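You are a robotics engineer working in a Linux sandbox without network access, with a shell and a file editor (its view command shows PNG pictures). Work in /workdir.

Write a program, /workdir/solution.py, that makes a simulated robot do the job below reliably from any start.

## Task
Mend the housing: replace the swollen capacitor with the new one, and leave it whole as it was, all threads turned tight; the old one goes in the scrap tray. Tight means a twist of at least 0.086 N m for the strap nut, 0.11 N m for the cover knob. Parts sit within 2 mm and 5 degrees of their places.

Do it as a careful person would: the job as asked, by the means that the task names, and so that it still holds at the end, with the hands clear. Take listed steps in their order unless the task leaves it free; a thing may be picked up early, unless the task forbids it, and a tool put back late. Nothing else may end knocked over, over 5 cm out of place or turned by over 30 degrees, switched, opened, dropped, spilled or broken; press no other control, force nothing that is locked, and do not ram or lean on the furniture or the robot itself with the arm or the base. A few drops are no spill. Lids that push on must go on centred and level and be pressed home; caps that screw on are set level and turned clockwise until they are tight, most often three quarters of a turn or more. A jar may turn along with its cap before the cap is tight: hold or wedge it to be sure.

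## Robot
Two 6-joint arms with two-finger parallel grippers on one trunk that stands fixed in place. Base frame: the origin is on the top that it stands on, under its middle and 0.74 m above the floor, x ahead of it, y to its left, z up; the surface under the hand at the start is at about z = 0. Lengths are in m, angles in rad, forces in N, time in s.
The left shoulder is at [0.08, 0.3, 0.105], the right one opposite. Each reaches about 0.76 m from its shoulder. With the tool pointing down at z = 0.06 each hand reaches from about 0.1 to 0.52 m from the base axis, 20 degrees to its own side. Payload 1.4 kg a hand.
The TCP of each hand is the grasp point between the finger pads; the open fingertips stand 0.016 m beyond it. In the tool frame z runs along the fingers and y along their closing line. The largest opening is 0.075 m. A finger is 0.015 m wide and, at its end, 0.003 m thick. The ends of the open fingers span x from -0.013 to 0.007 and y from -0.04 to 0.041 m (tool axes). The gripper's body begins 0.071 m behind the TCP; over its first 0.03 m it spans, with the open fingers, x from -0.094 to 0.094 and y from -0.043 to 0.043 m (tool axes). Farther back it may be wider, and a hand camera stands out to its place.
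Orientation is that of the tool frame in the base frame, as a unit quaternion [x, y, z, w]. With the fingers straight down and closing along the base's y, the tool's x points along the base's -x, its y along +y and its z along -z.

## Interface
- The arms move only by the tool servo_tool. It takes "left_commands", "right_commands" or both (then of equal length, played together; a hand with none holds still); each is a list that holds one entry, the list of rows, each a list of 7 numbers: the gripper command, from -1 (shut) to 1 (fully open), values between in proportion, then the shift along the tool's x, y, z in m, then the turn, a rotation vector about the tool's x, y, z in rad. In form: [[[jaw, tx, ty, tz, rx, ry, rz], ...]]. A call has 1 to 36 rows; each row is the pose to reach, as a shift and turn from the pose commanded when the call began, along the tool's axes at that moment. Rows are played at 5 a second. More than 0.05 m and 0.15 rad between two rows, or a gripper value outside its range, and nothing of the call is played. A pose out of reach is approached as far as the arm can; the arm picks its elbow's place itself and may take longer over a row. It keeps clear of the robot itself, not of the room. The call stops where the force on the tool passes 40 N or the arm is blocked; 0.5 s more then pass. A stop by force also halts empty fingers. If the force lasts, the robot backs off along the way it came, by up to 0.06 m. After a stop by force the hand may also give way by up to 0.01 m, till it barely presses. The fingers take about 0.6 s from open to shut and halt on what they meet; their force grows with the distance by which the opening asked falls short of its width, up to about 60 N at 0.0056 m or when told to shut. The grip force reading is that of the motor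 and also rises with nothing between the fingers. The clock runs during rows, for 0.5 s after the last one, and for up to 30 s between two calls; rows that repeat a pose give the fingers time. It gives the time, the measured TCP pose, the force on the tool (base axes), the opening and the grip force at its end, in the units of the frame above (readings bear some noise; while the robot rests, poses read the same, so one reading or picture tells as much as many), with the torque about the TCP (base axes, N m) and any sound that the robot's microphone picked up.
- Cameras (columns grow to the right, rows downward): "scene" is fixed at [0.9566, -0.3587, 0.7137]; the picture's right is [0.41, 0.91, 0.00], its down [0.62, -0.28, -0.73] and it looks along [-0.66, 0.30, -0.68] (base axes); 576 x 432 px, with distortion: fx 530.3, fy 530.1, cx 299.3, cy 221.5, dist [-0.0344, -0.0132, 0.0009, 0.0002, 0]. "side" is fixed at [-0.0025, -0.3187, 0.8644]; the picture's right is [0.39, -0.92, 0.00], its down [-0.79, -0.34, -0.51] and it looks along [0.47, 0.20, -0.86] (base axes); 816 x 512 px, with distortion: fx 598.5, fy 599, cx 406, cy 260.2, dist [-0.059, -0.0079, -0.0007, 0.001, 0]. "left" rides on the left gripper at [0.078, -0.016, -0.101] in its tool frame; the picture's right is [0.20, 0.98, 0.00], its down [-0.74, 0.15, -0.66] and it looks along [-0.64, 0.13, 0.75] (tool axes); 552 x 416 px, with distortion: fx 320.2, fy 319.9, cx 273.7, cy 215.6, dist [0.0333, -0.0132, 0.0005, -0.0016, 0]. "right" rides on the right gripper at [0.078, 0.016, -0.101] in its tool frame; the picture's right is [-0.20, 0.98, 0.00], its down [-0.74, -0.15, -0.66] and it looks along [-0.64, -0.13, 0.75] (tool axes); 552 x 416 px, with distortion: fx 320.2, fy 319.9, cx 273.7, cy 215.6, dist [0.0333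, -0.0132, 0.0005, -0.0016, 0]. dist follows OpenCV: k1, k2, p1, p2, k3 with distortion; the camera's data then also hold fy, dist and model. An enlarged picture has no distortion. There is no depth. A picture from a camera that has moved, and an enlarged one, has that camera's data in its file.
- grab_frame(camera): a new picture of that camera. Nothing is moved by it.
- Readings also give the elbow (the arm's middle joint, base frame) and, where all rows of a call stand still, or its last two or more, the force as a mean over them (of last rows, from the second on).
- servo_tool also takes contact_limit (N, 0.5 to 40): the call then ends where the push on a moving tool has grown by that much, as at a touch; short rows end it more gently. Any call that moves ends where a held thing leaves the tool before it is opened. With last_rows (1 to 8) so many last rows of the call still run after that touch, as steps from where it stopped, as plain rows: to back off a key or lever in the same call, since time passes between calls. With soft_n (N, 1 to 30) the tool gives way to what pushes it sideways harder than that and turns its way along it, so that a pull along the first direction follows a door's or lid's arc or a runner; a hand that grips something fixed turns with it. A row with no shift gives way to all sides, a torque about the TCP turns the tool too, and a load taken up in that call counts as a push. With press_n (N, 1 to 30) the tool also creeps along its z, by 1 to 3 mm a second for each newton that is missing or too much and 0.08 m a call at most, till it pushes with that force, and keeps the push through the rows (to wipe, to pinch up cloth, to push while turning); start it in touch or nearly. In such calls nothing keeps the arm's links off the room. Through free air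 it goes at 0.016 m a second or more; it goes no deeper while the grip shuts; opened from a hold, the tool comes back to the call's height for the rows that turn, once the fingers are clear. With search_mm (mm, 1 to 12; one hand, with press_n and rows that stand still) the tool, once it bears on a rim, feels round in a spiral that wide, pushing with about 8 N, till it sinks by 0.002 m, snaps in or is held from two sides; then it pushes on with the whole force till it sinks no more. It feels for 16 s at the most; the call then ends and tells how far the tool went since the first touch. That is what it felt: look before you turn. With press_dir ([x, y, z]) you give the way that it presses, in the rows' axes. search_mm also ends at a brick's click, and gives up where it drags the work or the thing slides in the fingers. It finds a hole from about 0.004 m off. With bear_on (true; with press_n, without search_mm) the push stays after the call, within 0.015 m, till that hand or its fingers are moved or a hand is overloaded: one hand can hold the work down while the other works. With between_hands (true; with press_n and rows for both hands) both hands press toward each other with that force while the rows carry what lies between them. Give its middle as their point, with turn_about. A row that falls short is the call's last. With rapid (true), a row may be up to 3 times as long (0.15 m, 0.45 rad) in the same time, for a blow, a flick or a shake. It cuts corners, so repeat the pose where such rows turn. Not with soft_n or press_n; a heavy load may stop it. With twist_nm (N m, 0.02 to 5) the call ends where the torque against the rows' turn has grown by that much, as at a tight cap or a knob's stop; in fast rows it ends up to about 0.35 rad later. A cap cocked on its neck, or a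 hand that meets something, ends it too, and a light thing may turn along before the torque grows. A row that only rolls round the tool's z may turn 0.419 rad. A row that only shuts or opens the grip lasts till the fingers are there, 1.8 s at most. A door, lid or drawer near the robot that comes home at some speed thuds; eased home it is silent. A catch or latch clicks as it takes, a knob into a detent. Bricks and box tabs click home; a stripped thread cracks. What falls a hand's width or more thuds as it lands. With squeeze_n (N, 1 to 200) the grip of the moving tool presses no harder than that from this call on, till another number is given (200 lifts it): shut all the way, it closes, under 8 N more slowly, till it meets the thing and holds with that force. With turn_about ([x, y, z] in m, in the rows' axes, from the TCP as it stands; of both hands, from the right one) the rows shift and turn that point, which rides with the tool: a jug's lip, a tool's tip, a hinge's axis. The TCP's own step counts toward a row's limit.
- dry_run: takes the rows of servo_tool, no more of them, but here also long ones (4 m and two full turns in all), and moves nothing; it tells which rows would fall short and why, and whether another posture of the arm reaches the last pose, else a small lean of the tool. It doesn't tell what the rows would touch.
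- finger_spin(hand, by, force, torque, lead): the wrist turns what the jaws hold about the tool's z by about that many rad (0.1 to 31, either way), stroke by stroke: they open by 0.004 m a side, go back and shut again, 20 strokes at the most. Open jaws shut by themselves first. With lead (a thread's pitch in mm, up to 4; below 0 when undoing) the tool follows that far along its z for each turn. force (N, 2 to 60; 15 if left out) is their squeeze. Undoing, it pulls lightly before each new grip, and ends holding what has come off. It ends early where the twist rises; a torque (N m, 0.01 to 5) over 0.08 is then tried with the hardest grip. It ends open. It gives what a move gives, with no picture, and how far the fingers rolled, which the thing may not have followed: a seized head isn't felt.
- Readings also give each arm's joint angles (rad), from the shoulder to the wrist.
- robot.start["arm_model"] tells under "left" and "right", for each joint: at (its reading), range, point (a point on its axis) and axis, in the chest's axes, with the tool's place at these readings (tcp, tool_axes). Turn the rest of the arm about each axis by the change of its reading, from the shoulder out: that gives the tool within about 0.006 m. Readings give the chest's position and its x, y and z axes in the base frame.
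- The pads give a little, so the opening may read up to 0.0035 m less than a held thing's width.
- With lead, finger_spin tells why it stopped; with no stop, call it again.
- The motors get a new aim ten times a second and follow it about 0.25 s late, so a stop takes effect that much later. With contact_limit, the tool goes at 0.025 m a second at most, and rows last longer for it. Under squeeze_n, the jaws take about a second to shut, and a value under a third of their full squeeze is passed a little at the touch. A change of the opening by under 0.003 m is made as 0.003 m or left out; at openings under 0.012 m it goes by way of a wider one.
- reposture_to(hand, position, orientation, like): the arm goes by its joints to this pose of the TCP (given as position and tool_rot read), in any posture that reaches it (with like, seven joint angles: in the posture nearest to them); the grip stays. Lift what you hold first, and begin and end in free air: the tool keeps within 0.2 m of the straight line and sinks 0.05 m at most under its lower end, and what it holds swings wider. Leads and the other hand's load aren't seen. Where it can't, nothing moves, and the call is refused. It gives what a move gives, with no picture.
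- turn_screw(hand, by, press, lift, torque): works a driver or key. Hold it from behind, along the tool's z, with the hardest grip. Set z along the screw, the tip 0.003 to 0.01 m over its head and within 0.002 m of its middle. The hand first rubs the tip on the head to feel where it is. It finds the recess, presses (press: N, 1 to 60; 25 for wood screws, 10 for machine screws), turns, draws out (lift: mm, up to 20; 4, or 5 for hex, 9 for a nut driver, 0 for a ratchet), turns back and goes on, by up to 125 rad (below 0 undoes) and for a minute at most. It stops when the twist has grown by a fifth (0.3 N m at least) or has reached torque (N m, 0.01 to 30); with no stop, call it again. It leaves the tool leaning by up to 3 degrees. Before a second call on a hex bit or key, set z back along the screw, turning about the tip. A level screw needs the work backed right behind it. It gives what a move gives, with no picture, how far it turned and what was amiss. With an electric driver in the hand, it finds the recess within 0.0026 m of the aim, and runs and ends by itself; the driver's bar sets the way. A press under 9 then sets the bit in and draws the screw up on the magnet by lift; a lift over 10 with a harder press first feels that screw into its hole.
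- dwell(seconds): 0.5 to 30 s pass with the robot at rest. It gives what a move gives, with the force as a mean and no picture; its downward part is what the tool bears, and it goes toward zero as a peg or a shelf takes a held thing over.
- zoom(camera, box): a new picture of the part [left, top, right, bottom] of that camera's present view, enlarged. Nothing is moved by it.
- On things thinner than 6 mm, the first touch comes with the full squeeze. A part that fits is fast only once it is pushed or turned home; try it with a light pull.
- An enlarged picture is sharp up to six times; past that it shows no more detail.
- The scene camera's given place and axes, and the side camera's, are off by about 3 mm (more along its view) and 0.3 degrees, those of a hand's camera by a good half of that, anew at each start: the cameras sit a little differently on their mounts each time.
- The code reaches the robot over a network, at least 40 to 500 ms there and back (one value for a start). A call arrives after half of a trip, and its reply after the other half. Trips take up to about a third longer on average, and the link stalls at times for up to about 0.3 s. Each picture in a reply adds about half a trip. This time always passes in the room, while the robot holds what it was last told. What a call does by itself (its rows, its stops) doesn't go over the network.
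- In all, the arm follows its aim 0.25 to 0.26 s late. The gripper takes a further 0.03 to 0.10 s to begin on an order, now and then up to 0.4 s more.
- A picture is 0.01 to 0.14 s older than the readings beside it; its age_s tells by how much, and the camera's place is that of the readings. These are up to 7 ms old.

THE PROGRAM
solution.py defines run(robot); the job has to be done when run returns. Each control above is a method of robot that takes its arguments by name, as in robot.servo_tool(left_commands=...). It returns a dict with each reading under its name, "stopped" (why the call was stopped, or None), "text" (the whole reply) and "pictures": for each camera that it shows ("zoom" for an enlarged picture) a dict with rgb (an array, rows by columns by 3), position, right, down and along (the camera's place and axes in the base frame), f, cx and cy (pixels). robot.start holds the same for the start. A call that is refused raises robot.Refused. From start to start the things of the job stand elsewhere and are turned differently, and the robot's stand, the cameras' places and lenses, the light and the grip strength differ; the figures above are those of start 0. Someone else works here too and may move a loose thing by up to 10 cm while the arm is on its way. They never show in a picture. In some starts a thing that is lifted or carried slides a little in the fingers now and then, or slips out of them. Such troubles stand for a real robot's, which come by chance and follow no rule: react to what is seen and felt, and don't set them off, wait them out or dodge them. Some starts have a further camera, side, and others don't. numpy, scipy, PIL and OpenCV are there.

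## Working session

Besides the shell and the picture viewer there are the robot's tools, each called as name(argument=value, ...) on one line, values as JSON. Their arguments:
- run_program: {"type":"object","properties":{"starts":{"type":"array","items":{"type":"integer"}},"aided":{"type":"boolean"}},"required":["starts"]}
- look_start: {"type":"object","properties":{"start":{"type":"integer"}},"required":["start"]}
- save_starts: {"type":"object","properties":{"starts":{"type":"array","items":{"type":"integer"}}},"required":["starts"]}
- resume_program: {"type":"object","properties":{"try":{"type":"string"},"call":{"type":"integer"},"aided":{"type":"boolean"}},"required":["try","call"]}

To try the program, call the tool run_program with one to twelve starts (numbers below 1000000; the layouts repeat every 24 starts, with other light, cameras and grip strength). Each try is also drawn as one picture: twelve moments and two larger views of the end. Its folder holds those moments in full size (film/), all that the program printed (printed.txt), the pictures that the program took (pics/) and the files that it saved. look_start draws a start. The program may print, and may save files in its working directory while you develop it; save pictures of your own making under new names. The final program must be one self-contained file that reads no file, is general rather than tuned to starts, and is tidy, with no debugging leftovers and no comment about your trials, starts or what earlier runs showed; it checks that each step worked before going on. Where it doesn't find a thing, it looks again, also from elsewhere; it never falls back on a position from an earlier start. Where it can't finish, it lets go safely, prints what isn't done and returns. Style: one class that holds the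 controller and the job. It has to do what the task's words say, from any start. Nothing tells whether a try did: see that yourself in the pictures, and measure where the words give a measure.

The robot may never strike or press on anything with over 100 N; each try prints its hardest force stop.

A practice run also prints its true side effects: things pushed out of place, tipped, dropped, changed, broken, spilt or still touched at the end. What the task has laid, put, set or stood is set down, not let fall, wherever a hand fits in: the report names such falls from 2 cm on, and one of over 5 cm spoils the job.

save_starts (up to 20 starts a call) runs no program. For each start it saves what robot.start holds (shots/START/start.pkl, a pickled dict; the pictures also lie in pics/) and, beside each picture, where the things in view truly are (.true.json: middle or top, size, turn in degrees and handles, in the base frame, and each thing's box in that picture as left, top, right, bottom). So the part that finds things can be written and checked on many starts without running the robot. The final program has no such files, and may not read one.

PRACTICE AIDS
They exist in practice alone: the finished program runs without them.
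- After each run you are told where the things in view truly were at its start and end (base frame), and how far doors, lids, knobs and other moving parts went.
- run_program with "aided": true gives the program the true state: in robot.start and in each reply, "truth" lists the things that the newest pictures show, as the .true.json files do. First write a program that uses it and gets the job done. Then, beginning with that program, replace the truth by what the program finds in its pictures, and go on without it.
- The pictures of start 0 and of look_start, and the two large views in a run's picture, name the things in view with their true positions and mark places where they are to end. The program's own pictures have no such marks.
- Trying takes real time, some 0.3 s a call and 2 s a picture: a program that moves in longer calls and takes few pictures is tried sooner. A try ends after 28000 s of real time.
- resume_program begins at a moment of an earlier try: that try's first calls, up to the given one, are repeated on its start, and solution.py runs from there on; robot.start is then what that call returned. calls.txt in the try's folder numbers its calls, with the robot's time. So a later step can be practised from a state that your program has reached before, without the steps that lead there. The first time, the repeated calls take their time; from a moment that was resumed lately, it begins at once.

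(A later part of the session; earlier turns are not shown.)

View /workdir/runs/064_start175/film.png

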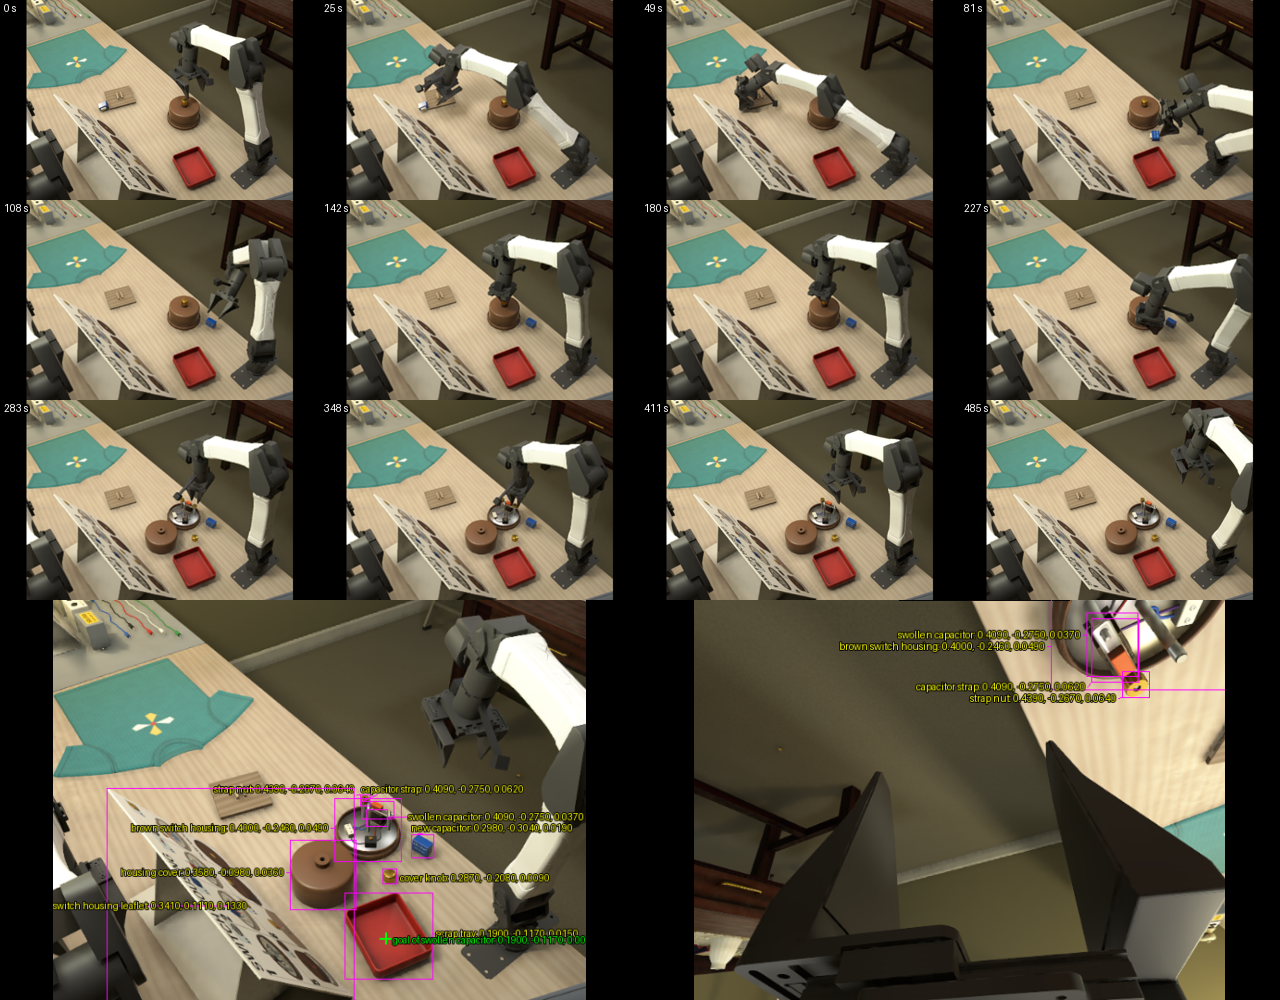

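```bash
cd /workdir && cat src/d_parts.py
```

```text
# ------------------------------------------------------------------ the things of the job

# Each thing's frame lies under its middle as it stands upright. The housing's x runs along the strap.
STUDS = np.array([[-31.25, -31.25, 0], [31.25, -31.25, 0]]) * MM
SOCKET = STUDS.mean(0)
SWITCH = brick(-26.3, 28.2, 23.4, 19.4, 15, 32.2, 35.3 * DEG)
TERMINAL = brick(27.3, 28.3, 30.4, 14, 15, 27.4, -35.3 * DEG)
PLATE, STRAP_GRIP = brick(0, 0, 76, 14, 0, 2.4), brick(0, 0, 23.8, 11.7, 2.4, 13.5)
PLUG, CAN = brick(0, 0, 24, 10, 0, 7), brick(0, 0, 38, 20, 7, 37)
PLANK, RAILS = brick(0, 0, 120, 120, 0, 11), [brick(0, y, 38, 5, 11, 20) for y in (8, -8)]
CUP = [brick(*level(turn)[:2] * 61, 3.5, 17, 0, 58, turn) for turn in np.arange(24) * np.pi / 12]  # the cover's wall
SHEET = pose((0, -0.0965, 0.002), rot(EX * 60 * DEG))


def foot_outline(eye):
    return np.vstack([ring(EZ * 0.3 * MM, 70 * MM, eye, 150, 1, "near"),
                      ring(EZ * 10.6 * MM, 66.05 * MM, eye, 150, 1, "brow", 4.37 * MM)])


def cover_outline(eye):
    boss = np.vstack([barrel(14.05 * MM, 0.06, 71.75 * MM, eye, 48), ring(EZ * 71.75 * MM, 4.85 * MM, eye, 24, 1)])
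    boss = np.vstack([boss[boss[:, 2] > 0.0602], ring(EZ * 60 * MM, 14 * MM, eye, 40, 1, "near")])
    shell = unhidden(barrel(62.2 * MM, 0, 60.13 * MM, eye, 150, 7 * MM, 2.5 * MM), eye, [(0, 0, 0.014, 0.06, 0.072)])
    hole_shows = eye[2] < -0.01 and np.linalg.norm(eye[:2]) * 0.058 / (0.058 - eye[2]) < 0.052
    return np.vstack([shell, unhidden(boss, eye, [(0, 0, 0.0605, 0, 0.0555)]), ring(EZ * 58 * MM, 4.85 * MM, eye, 24 * hole_shows, 1)])


def closed_outline(eye):
    foot = unhidden(foot_outline(eye), eye, [(0, 0, 0.0605, 0, 0.0715), (0, 0, 0.0632, 0, 0.024)])
    dome = np.vstack([ring(EZ * 69.13 * MM, 55.19 * MM, eye, 150, 1, "brow", 7 * MM),
                      ring(EZ * 26.9 * MM, 64.9 * MM, eye, 150, 1, "near"), ring(EZ * 76 * MM, 14 * MM, eye, 40, 1, "near")])
    return np.vstack([foot, unhidden(dome, eye, [(0, 0, 0.0605, 0.016, 0.0715), (0, 0, 0.016, 0.082, 0.108)])])


def rim_outline(eye):
    return np.vstack([unhidden(foot_outline(eye), eye, [(0, 0, 0.0665, 0.02, 0.025)]),
                      ring(EZ * 23.4 * MM, 66 * MM, eye, 150, 1, "brow", MM),
                      ring(EZ * 23.35 * MM, 63 * MM, eye, 120, -1, "near"),
                      ring(EZ * 14.9 * MM, 62 * MM, eye, 120, -1, "far")])


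def open_outline(inside):
    """The open housing with these parts in it."""
    post = [(0, 0, 0.0048, 0.015, 0.0975)]
    pillars = [(x, y, 0.0054, 0.015, 0.055) for x, y, _ in STUDS]
    nuts = [(x, y, 0.0098, 0.057, 0.075) for k, (x, y, _) in enumerate(STUDS) if f"nut {k + 1}" in inside]
    loose = [brick(0, -31.25, 43, 25, 16, 56)] if any("capacitor" in name for name in inside) else []
    if "strap" in inside:
        loose += [brick(0, -31.25, 77, 15, 54.5, 58.5), brick(0, -31.25, 25.5, 13.5, 57, 70)]

    def shape(eye):
        blocks = np.vstack([block(*SWITCH, eye, 1, MM), block(*TERMINAL, eye, 0, 0.7 * MM, True),
                            ring(SWITCH[0][:3, 3] + 12.6 * MM * EZ, 3.8 * MM, eye, 16, -1, "far"),
                            oblong(SOCKET + 23.8 * MM * EZ, 0.038, 0.022, MM), oblong(SOCKET + 23.8 * MM * EZ, 0.025, 0.011, MM)])
        stem = np.vstack([flanks(CENTRE, 3.9 * MM, 0.025, 0.082, eye, 0, 2 * MM), flanks(CENTRE, 4.1 * MM, 0.087, 0.094, eye, 0, MM),
                          ring(EZ * 0.097, 3.1 * MM, eye, 16)])
        legs = np.vstack([part for stud in STUDS for part in (flanks(stud, 4.8 * MM, 0.025, 0.054, eye, 0, 2 * MM),
                          flanks(stud, 2.5 * MM, 0.059, 0.065, eye, 0, MM), ring(stud + 67.9 * MM * EZ, 1.5 * MM, eye, 12))])
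        parts = [unhidden(rim_outline(eye), eye, post + pillars + nuts, loose + [grown(SWITCH, MM), grown(TERMINAL, MM)]),
                 unhidden(blocks[blocks[:, 2] > 0.017], eye, post + pillars + nuts, loose),
                 unhidden(stem, eye, pillars + nuts, loose), unhidden(legs, eye, post + nuts, loose)]
        if "strap" in inside:
            parts.append(unhidden(block(pose(SOCKET + 55.3 * MM * EZ) @ STRAP_GRIP[0], STRAP_GRIP[1], eye, 0, MM), eye, post + nuts))
        return np.vstack(parts)
    return shape


def knob_outline(eye):
    bore = ring(CENTRE, 4.2 * MM, eye, 28 if eye[2] < -0.02 else 0)
    return np.vstack([barrel(12.2 * MM, 0, 17.7 * MM, eye, 48, 3.9 * MM), bore])


def nut_outline(eye):
    return np.vstack([barrel(8.55 * MM, 0, 11.85 * MM, eye, 40), ring(EZ * (11.85 * MM if eye[2] > 6 * MM else 0), 2.9 * MM, eye, 16)])


def strap_outline(eye):
    """The plate mirrors what is round it, so where it lies on the ground only those of its sides show well that are turned away."""
    sides, below = oblong(2.4 * MM * EZ, 0.076, 0.0135, 4 * MM, 2 * MM), eye[2] < -0.02
    plate = [sides[below | (((eye - sides[:, :3]) * sides[:, 6:9]).sum(1) < 0)]] + [ring((x, 0, 2.4 * MM), 2.95 * MM, eye, 24) for x in STUDS[:, 0]]
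    grip = unhidden(block(*STRAP_GRIP, eye, 0, 1.2 * MM, spacing=MM), eye, boxes=[grown(PLATE, 0.4 * MM)] * int(below))
    return np.vstack([unhidden(np.vstack(plate), eye, boxes=[grown(STRAP_GRIP, 0.4 * MM)] * int(not below)), grip])


def capacitor_outline(eye):
    plug = block(*PLUG, eye, 0, MM, spacing=MM)
    return np.vstack([unhidden(block(*CAN, eye, 0, 1.3 * MM), eye, boxes=[brick(0, 0, 25, 11, -0.5, 6.5)]),
                      unhidden(plug[plug[:, 2] < 6 * MM], eye, boxes=[grown(CAN, 0.4 * MM)])])


def tray_outline(eye):
    return np.vstack([block(*brick(0, 0, 130, 110, 0, 30), eye, 1, MM, spacing=3 * MM), oblong(0.03 * EZ, 0.124, 0.104, 8 * MM, 8 * MM)])


def board_outline(eye):
    return np.vstack([block(*PLANK, eye, 1, 0.7 * MM, spacing=3 * MM)] + [block(*rail, eye, 0, 0.5 * MM) for rail in RAILS])


def leaflet_marks():
    """Points on the leaflet's face, weighted by how dark its drawings make them."""
    x, y = np.meshgrid(np.linspace(-195, 195, 16), np.linspace(12, 285, 11))
    drawings = [(-152, 75, 37, 1), (50, 70, 44, 1), (151, 67, 45, 1), (-51, 38, 42, 0.5), (-152, 186, 40, 0.7),
                (-51, 186, 38, 0.5), (50, 186, 38, 0.4), (151, 186, 38, 0.35)]
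    dark = sum(depth * np.clip((radius - np.hypot(x - a, y - b)) / 14 + 0.5, 0, 1) for a, b, radius, depth in drawings)
    weights = (dark - cv2.GaussianBlur(dark, (0, 0), 1.6, borderType=cv2.BORDER_REFLECT)).ravel()
    return carry(SHEET, np.c_[x.ravel(), y.ravel(), 0 * weights] * MM), weights / weights.clip(0).sum()


def kind(outline, solids, colour=None, radii=(0, 0), period=0.0, **handling):
    """What a thing looks like: radii bound its patch of colour, period is the turn after which it looks the same (0: any)."""
    points = np.vstack([skin(solid, max(4 * MM, solid[1].max() / 7)) for solid in solids])
    return SimpleNamespace(outline=outline, solids=solids, colour=colour, radii=np.array(radii) * MM, period=period, skin=points,
                           middle=(points.min(0) + points.max(0)) / 2, size=np.ptp(points, axis=0), **handling)


def part(outline, solids, colour, radii, period, hold, waist, width, opening, squeeze, leans, entry, rest=0.0, pitch=0.0, twist=0.0):
    """A part of the housing, in mm: the heights at which it is held for fitting and when it lies tumbled, its width there, the height
    over its seat at which it first meets the housing, and that at which its thread begins. At the torque twist it counts as tight."""
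    shape = kind(outline, solids, colour, radii, period, hold=hold * MM, waist=waist * MM * EZ, width=width * MM, opening=opening * MM,
                 squeeze=squeeze, leans=leans, entry=entry * MM, rest=rest * MM, pitch=pitch * MM, twist=twist)
    shape.tilts = (0, 0.15, 0.3, 0.45) if shape.size[2] < 0.02 else (0,)  # those from which it settles upright
    return shape


HOUSING = kind(closed_outline, [drum(0, 0, 70, 0, 15), drum(0, 0, 4.2, 15, 97), SWITCH, TERMINAL, brick(0, -31.25, 38, 22, 15, 24)]
               + [drum(x, y, *rest) for x, y, _ in STUDS / MM for rest in ((4.8, 15, 55.3), (2.5, 55.3, 68))]
               + [brick(*level(turn)[:2] * 65, 5, 34, 15, 24, turn) for turn in np.arange(12) * np.pi / 6], "brown", (42, 95))
TRAY = kind(tray_outline, [brick(0, 0, 130, 110, 0, 4)] + [brick(x, 0, 3.5, 110, 0, 30) for x in (63.5, -63.5)]
            + [brick(0, y, 130, 3.5, 0, 30) for y in (53.5, -53.5)], "red", (36, 100), np.pi)
BOARD = kind(board_outline, [PLANK, *RAILS], "board", (36, 100), np.pi)
LEAFLET = kind(None, [(SHEET @ pose((0, 0.152, -0.005)), np.array([0.44, 0.325, 0.03])), brick(0, 45, 300, 120, 0, 150)])
COVER = part(cover_outline, [drum(0, 0, 62.2, 0, 56), drum(0, 0, 58, 56, 60), drum(0, 0, 14, 60, 72)], "brown", (36, 90), 0,
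             68.4, 68.4, 28, 50, 45, (0.3, 0.38, 0.46, 0.54), 81)
KNOB = part(knob_outline, [drum(0, 0, 12.5, 0, 18)], "brass", (7, 21), 0, 8.5, 8.7, 24, 34, 20, (0.22, 0.3, 0.12, 0.4), 9, 7.5, 1.25, 0.25)
NUT = part(nut_outline, [drum(0, 0, 8.7, 0, 12)], "brass", (5, 15), 0, 9.4, 7.7, 17, 24, 20, (0.22, 0.3, 0.12, 0.4), 10.3, 5.1, 0.8, 0.2)
STRAP = part(strap_outline, [PLATE, STRAP_GRIP], "red", (5, 19), np.pi, 8.7, 13.7, 23.5, 32, 25, (0.1, 0.2, 0.3, 0.0, 0.4), 12.6)
CAPACITOR = part(capacitor_outline, [PLUG, CAN], "blue", (9, 30), np.pi, 31, 24.7, 37.5, 42.5, 40, (0.1, 0.2, 0.3, 0.0, 0.4), 5.8)
SWOLLEN = SimpleNamespace(**{**vars(CAPACITOR), "colour": "soot"})

# The parts in the order in which they come off, with their seats in the housing.
PARTS = {"knob": (KNOB, 88 * MM * EZ), "cover": (COVER, 16 * MM * EZ), "nut 1": (NUT, STUDS[0] + 57.6 * MM * EZ),
         "nut 2": (NUT, STUDS[1] + 57.6 * MM * EZ), "strap": (STRAP, SOCKET + 55.3 * MM * EZ),
         "old capacitor": (SWOLLEN, SOCKET + 18 * MM * EZ), "new capacitor": (CAPACITOR, SOCKET + 18 * MM * EZ)}


def new_thing(name, kind, holder="table", local=None, sure=True):
    """A thing of the job; local is its place in the frame of its holder: the table, the housing or the hand."""
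    return SimpleNamespace(name=name, kind=kind, holder=holder, local=local, sure=sure, raised=0.0, turn=0.0, misses=0, doubts=0,
                           fallen=False, shunned=[])


def postures(kind):
    """The ways in which a part may lie, as rotations."""
    yaws = np.arange(0, 2 * np.pi, 15 * DEG)
    if kind.period:
        tilts = [rot(EX * tilt * DEG) for tilt in (70, 90, 110)]
        if kind is not STRAP:
            tilts += [rot(EY * tilt * DEG) for tilt in (40, 90)] + [rot(EX * np.pi / 2) @ rot(EZ * roll * DEG) for roll in (20, -20)]
        return [rot(EZ * yaw) @ tilt for tilt in tilts for yaw in yaws] + [rot(EZ * yaw) @ rot(EX * tilt) for tilt in (0, np.pi) for yaw in yaws[:12]]
    propped = [rot(EZ * yaw) @ rot(EX * tilt * DEG) for tilt in (14, 30, 48, 164) for yaw in yaws[::3]] * (kind is COVER)
    return [np.eye(3)] + [rot(EZ * yaw) @ rot(EX * np.pi / 2) for yaw in yaws] + [rot(EX * np.pi)] * (kind is not NUT) + propped


def resting(kind, turn, spot):
    """The place in which a thing, turned this way, rests with its middle over a spot."""
    return pose(spot - np.r_[(turn @ kind.middle)[:2], (kind.skin @ turn[2]).min()], turn)


def find_posture(view, kind, place):
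    """The best fit of a part that lies in any way on the same ground, and along the same line of sight, as at this place."""
    pixel, ground, places = project(view, carry(place, kind.middle)), carry(place, kind.skin)[:, 2].min() * EZ, []
    for turn in postures(kind):
        middle = back_project(view, pixel, carry(resting(kind, turn, ground), kind.middle)[2])
        places.append(pose(middle - turn @ kind.middle, turn))
    spread, reaches = np.r_[0.01, 0.01, 0.006, 0.15, 0.15, 0.15], np.array([10, 6, 4, 2.5, 1.5] if kind is COVER else [3, 2, 1.5, 1, 0.7]) * MM
    erect, tumbled = ([place for place in places if (place[2, 2] > 0.99) == up] for up in (True, False))
    fits = [recognise(view, kind.outline, group, 0.3 * kind.size.max() + 0.004, spread, reaches, most) for group, most in ((erect, 6), (tumbled, 32))]
    for fit, turn, depth in product(fits[:] if max(fit.support for fit in fits) < 0.9 else (), np.arange(4) * np.pi / 2, (-2, 2)):
        start = shifted(fit.place, reaches[0] * view.pose[:3, :3] @ (level(turn) + depth * EZ))
        fits.append(fit_shape([view], kind.outline, start, spread, reaches, fit.place))
    return max(fits, key=lambda fit: (fit.count > 25) * (fit.support + 0.04 * (fit.place[2, 2] > 0.98)))


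def find_overturned(view, kind, point):
    """The spot near a point at which a part's outline shows best, taking it to lie on its back."""
    turns = [rot(EZ * yaw) @ rot(EX * np.pi) for yaw in np.arange(0, kind.period, 12 * DEG)]
    places = [resting(kind, turn, spot) for spot in lattice(point, 0.08, 0.04) for turn in turns]
    fit = recognise(view, kind.outline, places, 0.022, np.r_[0.01, 0.01, 1e-3, 0.01, 0.01, 0.15], np.array([4, 3, 2, 1.5]) * MM, 16)
    return fit.place[:3, 3] * (1, 1, 0)


def overturned(kind, place):
    """The place of a part that has been turned end over end about its middle."""
    return place @ pose(kind.middle, rot(EX * np.pi)) @ pose(-kind.middle)


def shows_underside(view, kind, place):
    """Whether a standing nut or the knob is upside down: a nut's underside has rays round the hole, and the knob's has the bore."""
    top = carry(place, kind.middle) + kind.middle
    if kind is KNOB:
        spread, reaches = np.r_[[MM] * 3, [1e-3] * 3], np.array([1.5, 1, 0.7]) * MM
        return fit_shape([view], lambda eye: ring(CENTRE, 4.5 * MM, eye, 28), pose(top), spread, reaches).support > 0.6
    face = np.array([[radius * level(turn) for radius in np.linspace(4.4, 6.8, 4) * MM] for turn in np.arange(64) * np.pi / 32])
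    shades = sample(view.image, project(view, face + top)).mean((1, 2))
    return np.linalg.norm(np.fft.rfft(shades)[5:20]) / 32 > 0.04


def aligned(kind, place, like):
    """The same place of a symmetric thing, turned about its own axis so as to be most like another."""
    turn = heading(place[:3, :3].T @ like[:3, 0])
    return place @ upright(CENTRE, turn - wrap(turn, kind.period) if kind.period else turn)


def squared(kind, local):
    """A part's place in the tool frame once the pads have pushed it into line between them."""
    closing = local[1, :3]
    if kind is COVER and abs(local[1, 3]) > 0.04:
        return local
    if kind.period or abs(closing[2]) > 0.7:
        index = np.abs(closing).argmax() if kind.period else 2
        axis = np.eye(3)[index] * np.sign(closing[index])
    else:
        axis = closing if kind is COVER else unit(closing * (1, 1, 0))
    turn = rot(np.cross(local[:3, :3] @ axis, EY)) @ local[:3, :3]
    centre = kind.middle if abs(closing[2]) > 0.7 else kind.hold * EZ
    return pose(carry(local, centre) * (1, 0, 1) - turn @ centre, turn)


def screened(shape, place, solids):
    """The shape of a thing at this place, less what these solids hide."""
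    cylinders = [(*at[:2, 3], size[0], at[2, 3] - size[1] / 2, at[2, 3] + size[1] / 2) for at, size in solids if len(size) == 2]
    boxes = [grown(solid, MM) for solid in solids if len(solid[1]) == 3]
    return lambda eye: placed(inverse(place), unhidden(placed(place, shape(eye)), carry(place, eye), cylinders, boxes))


def masked(view, solids):
    """A copy of the view that is blind to these solids."""
    view = SimpleNamespace(**{**vars(view), "blind": view.blind.copy()})
    for solid in solids:
        points = skin(solid, solid[1].max() / 2)
        points = points[carry(inverse(view.pose), points)[:, 2] > 0.02]
        if len(points):
            paint(view, view.blind, points)
    return view


def find_patches(views, kind, centre=(0.15, 0), reach=0.7, solids=()):
    """Places on the table or on these solids where a patch of the thing's colour and size shows, the likeliest first, with their scores."""
    points = grounded(lattice(centre, reach, kind.radii[0] / 2), solids)
    scores = sum(blob_scores(view, kind.colour, points + kind.middle[2] * EZ, *kind.radii) for view in views)
    return [(points[index], scores[index]) for index in peaks(points, scores, kind.radii[1], 0.15, 4)]


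def find_flat(views, kind, *region):
    """The place of a large thing that stands flat on the table, or None."""
    best = 0.95, None
    for point, score in find_patches(views, kind, *region):
        fits = []
        for view in views:
            centre = point
            for reach in (0.036, 0.014):
                places = [upright(centre, yaw) for yaw in np.arange(0, kind.period or 0.1, 10 * DEG)]
                fits.append(recognise(view, kind.outline, places, reach, np.r_[0.02, 0.02, 1e-4, 1e-3, 1e-3, 0.2], np.array([6, 4, 3, 2]) * MM))
                centre = fits[-1].place[:3, 3]
        fit = max(fits, key=lambda entry: entry.support * entry.count)
        best = max(best, (fit.support + 0.6 * score, flattened(fit.place)), key=lambda entry: entry[0])
    return best[1]


def within_edges(views, cells, marks):
    """Which cells of a square lattice lie within those sides of the table's rectangle that show in these views, round these marks."""
    side, points, slopes = int(len(cells) ** 0.5), [], []
    for view in views:
        pixels = project(view, cells)
        top = sample(view.image, pixels).reshape(side, side, 3)
        along_x, along_y = (cv2.Sobel(top, cv2.CV_32F, dx, 1 - dx) * 125 for dx in (0, 1))
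        wood = cv2.dilate(sample(tint(view, "wood"), pixels).reshape(side, side), np.ones((5, 5)))
        edges = (cv2.Canny(along_y.astype(np.int16), along_x.astype(np.int16), 55, 80, L2gradient=True) * wood).ravel() > 127
        edges &= in_sight(view, pixels, 8)
        points.append(cells[edges])
        slopes.append(np.stack([along_x, along_y], -1).reshape(-1, 3, 2)[edges])
    points, slopes = np.vstack(points), np.vstack(slopes)

    def longest(turn):
        out = level(turn)
        across = np.linalg.norm(slopes @ out[:2], axis=1) > 0.96 * np.linalg.norm(slopes, axis=(1, 2))
        steps = np.arange((marks @ out).max() + 0.03, 1.1, 0.003)
        lengths = np.convolve(np.histogram(points[across] @ out, steps)[0], (1, 1, 1), "same") * 0.005 / np.abs(out).max()
        return lengths.max(), out, steps[lengths.argmax()] + 0.005

    rectangles = ([longest(turn + count * np.pi / 2) for count in range(4)] for turn in np.arange(0, np.pi / 2, 0.4 * DEG))
    sides = max(rectangles, key=lambda lines: sum(length ** 2 for length, _, _ in lines))
    return np.all([(cells @ out < limit) | (length < 0.25) for length, out, limit in sides], axis=0)


def find_leaflet(views, housing):
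    """The place of the leaflet, whose face is turned toward the housing, or None."""
    marks, weights = leaflet_marks()
    points, yaws = lattice(housing, 0.54, 0.03), np.arange(0, 2 * np.pi, 9 * DEG)
    offsets = housing[:2] - points[:, :2]
    ahead, aside = offsets @ np.array([np.sin(yaws), -np.cos(yaws)]), offsets @ np.array([np.cos(yaws), np.sin(yaws)])
    scores = sum(pattern_scores(view, marks, weights, points, yaws) for view in views) * ((ahead > 0.17) & (np.abs(aside) < 0.3))
    best = 0.32, None
    for index in peaks(points, scores.max(1), 0.05, 0.1, 8):
        point, yaw = points[index], yaws[scores[index].argmax()]
        for step in (0.008, 0.003):
            near, turns = lattice(point, 4 * step, step), yaw + np.arange(-4, 5) * 5 * step
            fine = sum(pattern_scores(view, marks, weights, near, turns) for view in views)
            point, yaw = near[fine.max(1).argmax()], turns[fine.max(0).argmax()]
        best = max(best, (fine.max(), upright(point, yaw)), key=lambda entry: entry[0])
    return best[1]
```

```bash
cd /workdir && cat src/b_vision.py; cat dev/off.py tmp/s.py
```

```text
# ------------------------------------------------------------------ pictures

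def make_view(picture):
    """A picture without distortion, with its camera's pose and lens."""
    rgb = picture["rgb"]
    focal = np.array([picture["f"], picture.get("fy", picture["f"])], float)
    centre = np.array([picture["cx"], picture["cy"]], float)
    if picture.get("dist") is not None:
        lens = np.array([[focal[0], 0, centre[0]], [0, focal[1], centre[1]], [0, 0, 1]])
        maps = cv2.initUndistortRectifyMap(lens, np.asarray(picture["dist"], float), None, lens, rgb.shape[1::-1], cv2.CV_32FC1)
        rgb = cv2.remap(rgb, *maps, cv2.INTER_LINEAR, borderMode=cv2.BORDER_REPLICATE)
    axes = Rotation.from_matrix(np.array([picture["right"], picture["down"], picture["along"]]).T).as_matrix()
    image = cv2.GaussianBlur(np.log(rgb.astype(np.float32) + 16), (0, 0), 0.9)
    return SimpleNamespace(rgb=rgb, image=image, focal=focal, centre=centre, size=np.array(rgb.shape[1::-1]),
                           pose=pose(picture["position"], axes), blind=np.zeros(rgb.shape[:2], np.uint8))


def project(view, points):
    local = carry(inverse(view.pose), points)
    return local[..., :2] / np.maximum(local[..., 2:], 1e-4) * view.focal + view.centre


def back_project(view, pixels, height):
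    """Where the rays through these pixels meet a level plane."""
    flat = (np.asarray(pixels, float) - view.centre) / view.focal
    rays = np.concatenate([flat, np.ones_like(flat[..., :1])], -1) @ view.pose[:3, :3].T
    return view.pose[:3, 3] + rays * ((height - view.pose[2, 3]) / np.minimum(rays[..., 2:], -1e-3))


def sample(image, pixels, method=cv2.INTER_LINEAR):
    grid = np.clip(pixels, -1e4, 1e4).astype(np.float32).reshape(len(pixels), -1, 2)
    values = [cv2.remap(image, grid[k:k + 30000], None, method, borderMode=cv2.BORDER_REPLICATE) for k in range(0, len(grid), 30000)]
    return np.concatenate(values).reshape(pixels.shape[:-1] + image.shape[2:])


def in_sight(view, pixels, margin=4):
    inside = np.all((pixels > margin) & (pixels < view.size - 1 - margin), axis=-1)
    return inside & (sample(view.blind, pixels, cv2.INTER_NEAREST) == 0)


def paint(view, mask, points, grow=0):
    """Mark the convex outline of these points in a mask of the view."""
    hull = cv2.convexHull(np.clip(project(view, points), -2e4, 2e4).round().astype(np.int32))
    cv2.fillConvexPoly(mask, hull, 1)
    if grow >= 1:
        cv2.polylines(mask, [hull], True, 1, int(2 * grow))


# An outline is an array of rows: point, tangent, outward direction, polarity (1: brighter outside, 0: either).

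def edge(start, end, outward, polarity=0, spacing=1.5 * MM):
    start, end = np.asarray(start, float), np.asarray(end, float)
    count = max(2, int(np.linalg.norm(end - start) / spacing + 0.37))
    points = start + (end - start) * (np.arange(count)[:, None] + 0.5) / count
    return np.c_[points, np.tile(np.r_[unit(end - start), unit(outward), polarity], (count, 1))]


def ring(centre, radius, eye, count, polarity=0, side="all", rounding=0.0):
    """A level circle: all of it, its 'near' or 'far' half, or the 'brow' of a rounded upper edge."""
    angles = (np.arange(count) + 0.5) / count * 2 * np.pi
    out = np.c_[np.cos(angles), np.sin(angles), 0 * angles]
    along = np.cross(EZ, out)
    points = np.asarray(centre, float) + radius * out
    sight = unit(eye - points)
    toward = (sight * out).sum(1)
    if side == "brow":
        out = unit(np.cross(along, sight))
        points = points + rounding * out
    keep = {"all": toward > -2, "near": toward > 0.04, "far": toward < -0.04, "brow": toward < 0.0}[side]
    return np.c_[points, along, out, np.full(count, polarity)][keep]


def flanks(centre, radius, low, high, eye, polarity=0, spacing=1.5 * MM):
    """The two sides of an upright cylinder."""
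    offset = eye[:2] - centre[:2]
    if np.linalg.norm(offset) < 1.05 * radius:
        return np.zeros((0, 10))
    spread = np.arccos(radius / np.linalg.norm(offset))
    sides = [level(heading(offset) + sign * spread) for sign in (1, -1)]
    foot = np.r_[centre[:2], 0]
    return np.vstack([edge(foot + radius * out + low * EZ, foot + radius * out + high * EZ, out, polarity, spacing) for out in sides])


def barrel(radius, low, high, eye, count, rounding=0.0, spacing=MM):
    """An upright cylinder whose upper edge may be rounded."""
    parts = [flanks(np.zeros(3), radius, low + 0.5 * MM, high - rounding - 0.5 * MM, eye, 0, spacing)]
    for height, up, soft in ((low, -1, 0.0), (high, 1, rounding)):
        rim = ring(EZ * (height - up * soft), radius - soft, eye, count)
        sight = unit(eye - rim[:, :3])
        side, end = (sight * rim[:, 6:9]).sum(1) > 0, up * sight[:, 2] > 0
        out = unit(np.cross(rim[:, 3:6], sight))
        rim[:, 6:9] = out * np.where((out * (rim[:, 6:9] + up * EZ)).sum(1) < 0, -1, 1)[:, None]
        rim[:, :3] += soft * rim[:, 6:9]
        parts.append(rim[side != end if soft else side | end])
    return np.vstack(parts)


def oblong(centre, length, width, corner, spacing=MM):
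    """The straight sides of a level rectangle, short of its corners."""
    sides = [(sign * across * breadth / 2, along * (span / 2 - corner))
             for along, across, span, breadth in ((EX, EY, length, width), (EY, EX, width, length)) for sign in (1, -1)]
    return np.vstack([edge(centre + out - reach, centre + out + reach, out, 0, spacing) for out, reach in sides])


def block(place, size, eye, polarity=0, rounding=0.0, creases=False, spacing=1.5 * MM):
    """The contour of a box with rounded edges, centred at place; with creases, also the edges between seen faces."""
    half, local = np.asarray(size) / 2, carry(inverse(place), eye)
    parts = [np.zeros((0, 10))]
    for along in range(3):
        for signs in ((1, 1), (1, -1), (-1, 1), (-1, -1)):
            faces = np.delete(np.eye(3), along, 0) * np.array(signs)[:, None]
            middle, reach = faces.sum(0) * (half - rounding), np.eye(3)[along] * (half[along] - rounding - 0.5 * MM)
            seen = faces @ (local - middle) > 0
            if seen.sum() == 1:
                out = unit(np.cross(reach, local - middle))
                out *= np.sign(out @ faces.sum(0))
                parts.append(edge(middle + rounding * out - reach, middle + rounding * out + reach, out, polarity, spacing))
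            elif seen.all() and creases:
                out = unit(faces.sum(0))
                parts.append(edge(middle + rounding * out - reach, middle + rounding * out + reach, faces[0] - faces[1], 0, spacing))
    return placed(place, np.vstack(parts))


def placed(place, outline):
    return np.c_[carry(place, outline[:, :3]), outline[:, 3:6] @ place[:3, :3].T, outline[:, 6:9] @ place[:3, :3].T, outline[:, 9]]


def unhidden(outline, eye, cylinders=(), boxes=()):
    """The part of an outline that no upright cylinder (x, y, radius, low, high) or box (place, size) hides."""
    points = outline[:, :3]
    rays = eye - points + 1e-9
    seen = np.ones(len(points), bool)
    for x, y, radius, low, high in cylinders:
        limits = np.sort((np.array([low, high]) - points[:, 2:]) / rays[:, 2:], axis=1).clip(0, 1)
        flat = points[:, :2] - (x, y)
        nearest = np.clip(-(flat * rays[:, :2]).sum(1) / (rays[:, :2] ** 2).sum(1), limits[:, 0], limits[:, 1])
        seen &= (limits[:, 1] <= limits[:, 0]) | (np.linalg.norm(flat + nearest[:, None] * rays[:, :2], axis=1) > radius)
    for place, size in boxes:
        local, turned = carry(inverse(place), points), rays @ place[:3, :3]
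        limits = np.sort([(sign * np.asarray(size) / 2 - local) / turned for sign in (-1, 1)], axis=0)
        seen &= limits[0].max(1).clip(0, 1) >= limits[1].min(1).clip(0, 1)
    return outline[seen]


def trace(view, shape, place):
    """The visible points of a shape at this place, their pixels, their normals in the picture and polarities."""
    outline = shape(carry(inverse(place), view.pose[:3, 3]))
    points = carry(place, outline[:, :3])
    pixels = project(view, points)
    along = project(view, points + 1e-4 * outline[:, 3:6] @ place[:3, :3].T) - pixels
    out = project(view, points + 1e-4 * outline[:, 6:9] @ place[:3, :3].T) - pixels
    normals = unit(along[:, ::-1] * (1, -1))
    normals *= np.where((normals * out).sum(1) < 0, -1, 1)[:, None]
    seen = in_sight(view, pixels) if len(pixels) else np.zeros(0, bool)
    return points[seen], pixels[seen], normals[seen], outline[seen, 9]


def edge_strength(slopes, polarity):
    """How clear an edge these colour slopes make, from 0 to 1."""
    size = np.sqrt((slopes ** 2).mean(-1))
    size = np.where(polarity * slopes.mean(-1) < 0, 0, size)
    return size / (size + 0.05)


def measure_edges(view, shape, place, reach):
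    """For each point of the shape, how far the nearest clear edge lies (m), and how a nudge of the shape changes that."""
    points, pixels, normals, polarity = trace(view, shape, place)
    if len(points) < 3:
        return np.zeros((0, 6)), np.zeros(0), np.zeros(0), np.zeros(0)
    local = carry(inverse(view.pose), points)
    grain = local[:, 2] / view.focal[0]
    steps = np.arange(-1, 1.001, 1 / np.ceil(max(2.5, reach / np.median(grain)) * 1.5))
    span = np.maximum(2.5, reach / grain)
    line = pixels[:, None] + (steps * span[:, None])[..., None] * normals[:, None]
    sideways = normals[:, None, ::-1] * (1, -1)
    profile = sum(sample(view.image, line + k * sideways, cv2.INTER_CUBIC) for k in (-2, -0.7, 0.7, 2)) / 4
    spacing = span * (steps[1] - steps[0])
    strength = edge_strength(np.gradient(profile, axis=1) / spacing[:, None, None], polarity[:, None])
    left, middle, right = strength[:, :-2], strength[:, 1:-1], strength[:, 2:]
    crests = np.where((middle >= left) & (middle > right), middle * (1 - 0.4 * steps[1:-1] ** 2), 0)
    rows, best = np.arange(len(points)), crests.argmax(1)
    left, middle, right = left[rows, best], middle[rows, best], right[rows, best]
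    fine = np.clip(0.5 * (left - right) / np.minimum(left - 2 * middle + right, -1e-9), -0.5, 0.5)
    gaps = (steps[best + 1] * span + fine * spacing) * grain
    rates = np.c_[normals, -(normals * local[:, :2]).sum(1) / local[:, 2]] @ view.pose[:3, :3].T
    rates = np.c_[rates, np.cross(points - place[:3, 3], rates)]
    return rates, gaps, np.clip((crests[rows, best] - 0.15) / 0.3, 0, 1), grain


def fit_shape(views, shape, place, spread, reaches, prior=None):
    """Refine a shape's place by the edges in these views; spread is the doubt about each of its six freedoms."""
    prior = place if prior is None else prior
    stiffness = np.diag(1 / np.square(spread))
    information, support, count = np.zeros((6, 6)), 0.0, 0
    for reach in reaches:
        rates, gaps, clarity, grain = map(np.concatenate, zip(*(measure_edges(view, shape, place, reach) for view in views)))
        count = len(gaps)
        if count < 6:
            break
        noise = np.hypot(np.hypot(0.4 * grain, 0.08 * MM), reach / 12)
        step = np.zeros(6)
        for tolerance in (8, 4, 2.5, 2, 2):
            agreement = 1 / (1 + ((gaps - rates @ step) / (tolerance * noise)) ** 2) ** 2
            weighted = rates.T * (clarity * agreement / noise ** 2) / 4
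            information = weighted @ rates
            step = np.linalg.solve(information + stiffness, weighted @ gaps + stiffness @ difference(prior, place))
        place = nudged(place, step)
        support = (clarity * (np.abs(gaps - rates @ step) < 3 * noise)).mean()
    return SimpleNamespace(place=place, information=information, support=support, count=count)


def shift_scores(view, shape, place, shifts, blur=1.0):
    """How well the shape's outline meets edges when it is moved in the picture by each of these pixel shifts."""
    _, pixels, normals, polarity = trace(view, shape, place)
    if len(pixels) < 6:
        return np.zeros(len(shifts))
    cache = view.__dict__.setdefault("slopes", {})
    if blur not in cache:
        soft = cv2.GaussianBlur(view.image, (0, 0), blur)
        cache[blur] = [cv2.Sobel(soft, cv2.CV_32F, dx, 1 - dx) * np.float32(np.hypot(1, blur) / 8) for dx in (1, 0)]
    moved = pixels[:, None] + shifts
    slopes = sum(sample(part, moved) * normals[:, k, None, None].astype(np.float32) for k, part in enumerate(cache[blur]))
    return edge_strength(slopes, polarity[:, None]).sum(0) / (len(pixels) + 10)


def slide_shape(view, shape, place, reach, count=12):
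    """Slide a shape across the line of sight to where its outline meets the most edges; gives place and score."""
    grain = carry(inverse(view.pose), place[:3, 3])[2] / view.focal[0]
    steps = np.linspace(-1, 1, 2 * count + 1) * reach / grain
    shifts = np.stack(np.meshgrid(steps, steps), -1).reshape(-1, 2)
    scores = shift_scores(view, shape, place, shifts, max(1.0, round(0.5 * (steps[1] - steps[0]))))
    return shifted(place, view.pose[:3, :2] @ shifts[scores.argmax()] * grain), scores.max()


def track(view, shape, place, reach, spread):
    """The best fit of a shape that lies within reach of this place."""
    reaches = np.array([2.5, 1.5, 1, 0.7]) * MM
    starts = [place] + [slide_shape(view, shape, place, share * reach)[0] for share in (1, 0.5)]
    return max((fit_shape([view], shape, start, spread, reaches, place) for start in starts), key=lambda fit: fit.support)


def seek(view, shape, place, reach, spread, reaches):
    """The best fit of a large shape that lies within reach of this place, and may be somewhat nearer or farther than it."""
    count = round(reach / 0.016)
    starts = (slide_shape(view, shape, shifted(place, 0.008 * step * view.pose[:3, 2]), reach)[0] for step in range(-count, count + 1))
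    return max((fit_shape([view], shape, start, spread, reaches) for start in starts), key=lambda fit: fit.support)


def recognise(view, shape, places, reach, spread, reaches, most=6):
    """The best fit of a shape that lies about as in one of these places; no more than most of them are tried in full."""
    slid = sorted((slide_shape(view, shape, place, reach, 8) + (place[2, 3],) for place in places), key=lambda entry: -entry[1])
    fits = []
    for place, _, height in slid[:most]:
        place = pose(back_project(view, project(view, place[:3, 3]), height), place[:3, :3])
        fits.append(fit_shape([view], shape, place, spread, reaches))
        if len(fits) >= max(6, most / 2) and max(fit.support for fit in fits) > 0.9:
            break
    return max(fits, key=lambda fit: fit.count * (fit.support - 0.6) if fit.support > 0.6 else fit.support - 0.6)


def scan(view, shape, place, reach):
    """The best fit of a large round thing that stands anywhere within reach of this place."""
    places = [shifted(place, point) for point in lattice(CENTRE, reach, 0.04)]
    return recognise(view, shape, places, 0.03, np.r_[0.02, 0.02, 0.003, 1e-3, 1e-3, 1e-3], np.array([8, 5, 3, 2, 1.5]) * MM)


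# Ranges of log(red / green), log(blue / green) and log brightness, all relative to the table's wood.
WOOD = np.array([0.11, -0.25])
COLOURS = {"wood": ((-0.045, 0.07), (-0.1, 0.07), (-0.38, 0.6)), "board": ((0.015, 0.1), (-0.13, -0.01), (-0.7, 0.1)),
           "brown": ((0.1, 0.35), (-0.27, 0.06), (-1.4, 0.1)), "brass": ((-0.2, 0.5), (-3, -0.28), (-3, 1)),
           "red": ((0.38, 3), (-0.7, 0.3), (-3, 1)), "blue": ((-3, -0.1), (0.3, 3), (-3, 1)),
           "soot": ((-0.2, 0.35), (-0.3, 0.3), (-3, -0.8))}


def tint(view, colour):
    """Which pixels have this colour."""
    if not hasattr(view, "tones"):
        tones = np.dstack([view.image[..., ::2] - view.image[..., 1:2], view.image.mean(-1)])
        wood = tones[(np.abs(tones[..., :2] - WOOD) < (0.08, 0.1)).all(-1) & (tones[..., 2] > 4.3)]
        wood = wood[wood[:, 2] >= np.percentile(wood[:, 2], 40)] if len(wood) > 5000 else np.array([[*WOOD, 5.1]])
        view.tones = tones - np.median(wood, axis=0)
    low, high = np.array(COLOURS[colour]).T
    return ((view.tones > low) & (view.tones < high)).all(-1).astype(np.float32)


def spot_values(view, values, points, offsets):
    """The values at these offsets (m) across the line of sight from each point; 0 where they are not seen."""
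    depth = carry(inverse(view.pose), points)[:, 2].clip(0.01)
    pixels = project(view, points)[:, None] + offsets * (view.focal[0] / depth)[:, None, None]
    seen = in_sight(view, pixels, 1) & (depth > 0.05)[:, None]
    return sample(values, pixels) * seen


def blob_scores(view, colour, points, inner, outer):
    """How well a patch of this colour, between the two radii in size, fits round each point."""
    circle = np.array([level(angle)[:2] for angle in np.arange(12) * np.pi / 6])
    offsets = np.vstack([circle[::2] * 0.45 * inner, circle * inner, circle * outer])
    values = cv2.blur(tint(view, colour), (3, 3)) - 0.15
    return spot_values(view, values, points, offsets) @ np.r_[[1 / 18] * 18, [-1 / 12] * 12]


def peaks(points, scores, apart, least, count):
    """The indices of the best scores whose points lie this far apart."""
    scores, found = scores.copy(), []
    while len(found) < count and scores.max() > least:
        found.append(scores.argmax())
        scores[np.linalg.norm(points[:, :2] - points[found[-1], :2], axis=1) < apart] = -np.inf
    return found


def lattice(centre, reach, step):
    steps = np.arange(-reach, reach + step / 2, step)
    return np.stack(np.meshgrid(steps + centre[0], steps + centre[1], [0.0], indexing="ij"), -1).reshape(-1, 3)


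def pattern_scores(view, marks, weights, points, yaws):
    """How well a pattern of dark and light marks fits the view, at each of these points and turns."""
    if not hasattr(view, "ink"):
        grey = view.image.mean(-1)
        paper = cv2.morphologyEx(grey, cv2.MORPH_CLOSE, np.ones((71, 71), np.uint8))
        view.ink = cv2.GaussianBlur(np.where(paper > np.percentile(grey, 90) - 0.7, ((paper - grey) / 0.8).clip(0, 1), 0.4) - 0.4, (0, 0), 2)
        view.ink = (view.ink * (view.blind == 0)).astype(np.float32)
    to_camera = inverse(view.pose)
    origins = carry(to_camera, points).astype(np.float32)
    scores = []
    for yaw in yaws:
        local = origins[:, None] + (marks @ (to_camera[:3, :3] @ rot(EZ * yaw)).T).astype(np.float32)
        pixels = local[..., :2] / local[..., 2:].clip(1e-3) * view.focal.astype(np.float32) + view.centre.astype(np.float32)
        scores.append(cv2.remap(view.ink, pixels.clip(-1e4, 1e4), None, cv2.INTER_LINEAR) @ weights)
    return np.array(scores).T
"""offline helpers: exec(open('dev/off.py').read())"""
import sys,pickle,glob,json,time
exec(''.join(open(f).read() for f in sorted(glob.glob('/workdir/src/[a-d]_*.py'))))
np.set_printoptions(precision=2, suppress=True, linewidth=170)
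def toolof(rd,h): return pose(rd[h+'_position'],Rotation.from_quat(rd[h+'_tool_rot']).as_matrix())
def blindfingers(v,M,gap,grow=0.002):
    for s in finger_solids(gap):
        P=carry(M,s); L=carry(inverse(v.pose),P)
        paint(v,v.blind,P,grow*v.focal[0]/0.13)
def draw(v,shape=None,place=None,s=2,col=(0,255,0),im=None,blind=True):
    if im is None:
        im=v.rgb.copy()
        if blind: im[v.blind>0]=(im[v.blind>0]*0.7+[40,0,40]).astype(np.uint8)
        im=cv2.resize(im,None,fx=s,fy=s,interpolation=cv2.INTER_CUBIC)
    if shape is not None:
        for u in trace(v,shape,place)[1]: cv2.circle(im,tuple(np.round(((u+.5)*s-.5)*16).astype(int)),14,col,-1,cv2.LINE_AA,4)
    return im
def mont(ims,n,f='/workdir/tmp/a.png',scale=1):
    h=max(i.shape[0] for i in ims); w=max(i.shape[1] for i in ims)
    M=np.zeros((h*((len(ims)+n-1)//n),w*n,3),np.uint8)
    for k,i in enumerate(ims): M[k//n*h:k//n*h+i.shape[0],k%n*w:k%n*w+i.shape[1]]=i
    if scale!=1: M=cv2.resize(M,None,fx=scale,fy=scale,interpolation=cv2.INTER_AREA)
    cv2.imwrite(f,M[...,::-1])
def tune(items,shape,PD,keys,spread,its=4,reach=.0008,sd=1.0):
    """items: list of [view,place]; refines PD and the places"""
    P0=dict(PD)
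    for it in range(its):
        n=len(keys); A=np.eye(n)/sd**2; b=np.array([P0[k]-PD[k] for k in keys])/sd**2; back=[]; allg=[]
        for v,pl in items:
            rates,gaps,cl,gr=measure_edges(v,shape,pl,reach); X0=trace(v,shape,pl)[0]; D=[]
            H=np.zeros((n+6,n+6)); r=np.zeros(n+6)
            for k in keys:
                PD[k]+=1e-5; X1=trace(v,shape,pl)[0]; PD[k]-=1e-5
                if len(X1)!=len(X0) or len(gaps)==0: break
                D.append(((X1-X0)*rates[:,:3]).sum(1)/1e-5)
            else:
                no=np.hypot(.4*gr,.0001); Jm=np.c_[np.array(D).T,rates]; w=cl/(1+(gaps/no/2)**2)**2/no**2/4
                H=Jm.T@(Jm*w[:,None]); r=Jm.T@(gaps*w); allg.append(gaps[cl>.5])
            H[n:,n:]+=np.diag(1/np.square(spread)); Hi=np.linalg.inv(H[n:,n:]); K=H[:n,n:]@Hi
            A+=H[:n,:n]-K@H[n:,:n]; b+=r[:n]-K@r[n:]; back.append((Hi,H[n:,:n],r[n:]))
        d=np.linalg.solve(A,b)
        for k,x in zip(keys,d): PD[k]+=x
        for item,(Hi,B,r) in zip(items,back): item[1]=nudged(item[1],Hi@(r-B@d))
        print('median gap %.3f'%(np.median(np.abs(np.concatenate(allg)))*1000),{k:round(float(PD[k]),2) for k in keys})
    print('sd',dict(zip(keys,np.sqrt(np.diag(np.linalg.inv(A))).round(2).tolist())))
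def load(run):
    d=pickle.load(open(glob.glob(f'/workdir/runs/{run}/log.pkl')[0],'rb')); V=[]
    for x in d['views']:
        v=SimpleNamespace(**x); v.image=cv2.GaussianBlur(np.log(v.rgb.astype(np.float32)+16),(0,0),0.9); V.append(v)
    d['views']=V; return SimpleNamespace(**d)
def label(im,t):
    im=np.ascontiguousarray(im).copy(); cv2.putText(im,str(t),(4,18),0,0.6,(0,255,255),2); return im
def truths(k):
    T={}
    for f in glob.glob(f'/workdir/shots/{k}/pics/*.true.json'):
        for t in json.load(open(f))['things']: T[t['name']]=t
    return T
KINDS={k:globals()[k] for k in 'HOUSING TRAY BOARD LEAFLET COVER KNOB NUT STRAP CAPACITOR SWOLLEN'.split()}
class Un(pickle.Unpickler):
    def persistent_load(s,k): return KINDS[k]
def load(run,images=True):
    d=Un(open(glob.glob(f'/workdir/runs/{run}/log.pkl')[0],'rb')).load(); V={}
    for x in d['views']:
        v=SimpleNamespace(**x); V[v.n]=v
        if images: v.image=cv2.GaussianBlur(np.log(v.rgb.astype(np.float32)+16),(0,0),0.9)
    d['views']=V; return SimpleNamespace(**d)
def load(run,images=True):
    f=open(glob.glob(f'/workdir/runs/{run}/log.pkl')[0],'rb'); d=SimpleNamespace(views={},calls=[],sights=[])
    while True:
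        try: k,x=Un(f).load()
        except Exception: break
        if k=='call': d.calls.append(x)
        elif k=='sight': d.sights.append(SimpleNamespace(**x))
        else: v=d.views[x['n']]=SimpleNamespace(**x); v.packed=True; images and unpack(v)
    return d
def unpack(v):
    if v.packed: v.rgb=cv2.imdecode(v.rgb,-1); v.blind=cv2.imdecode(v.blind,-1); v.image=cv2.GaussianBlur(np.log(v.rgb.astype(np.float32)+16),(0,0),0.9); v.packed=False
    return v
def items(name,fns=None,runs='*'):
    out=[]
    for f in sorted(glob.glob(f'/workdir/tmp/items/{name}_{runs}.pkl')):
        for d in pickle.load(open(f,'rb')):
            if fns and d['fn'] not in fns: continue
            d=SimpleNamespace(**d); v=d.view=SimpleNamespace(**d.view); v.rgb=cv2.imdecode(v.rgb,-1); v.blind=cv2.imdecode(v.blind,-1)
            v.image=cv2.GaussianBlur(np.log(v.rgb.astype(np.float32)+16),(0,0),0.9)
            if d.fn=='sight_held': v.pose=v.tool@v.mount; d.prior=v.tool@d.prior; d.after=v.tool@d.after
            d.id=d.run[-2:]+':'+str(v.n); out.append(d)
    return out
def crop(d,r,size=640,place=None):
    v=d.view; P=d.after if place is None else place; u=project(v,P[:3,3]); h=int(r*v.focal[0]/np.linalg.norm(P[:3,3]-v.pose[:3,3])); return u,h
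exec(open('/workdir/dev/off.py').read())
ims=[]; r=None
for k in sys.argv[3:]:
    if '_start' in k: r=glob.glob(f'/workdir/runs/{k}')[0]; tag=k.split('start')[1]; continue
    f=glob.glob(f'{r}/v{int(k):03d}.jpg' if k.isdigit() else f'{r}/{k}')
    if not f: print('none',k); continue
    im=cv2.imread(f[0])[...,::-1]; ims.append(label(cv2.resize(im,(552,int(552*im.shape[0]/im.shape[1])),interpolation=cv2.INTER_AREA),tag+':'+k))
mont(ims,int(sys.argv[1]),scale=float(sys.argv[2]))
```

```bash
cd /workdir && python3 tmp/s.py 3 0.8 064_start174 44 45 46 47 48 49
```

```text
(no output)
```

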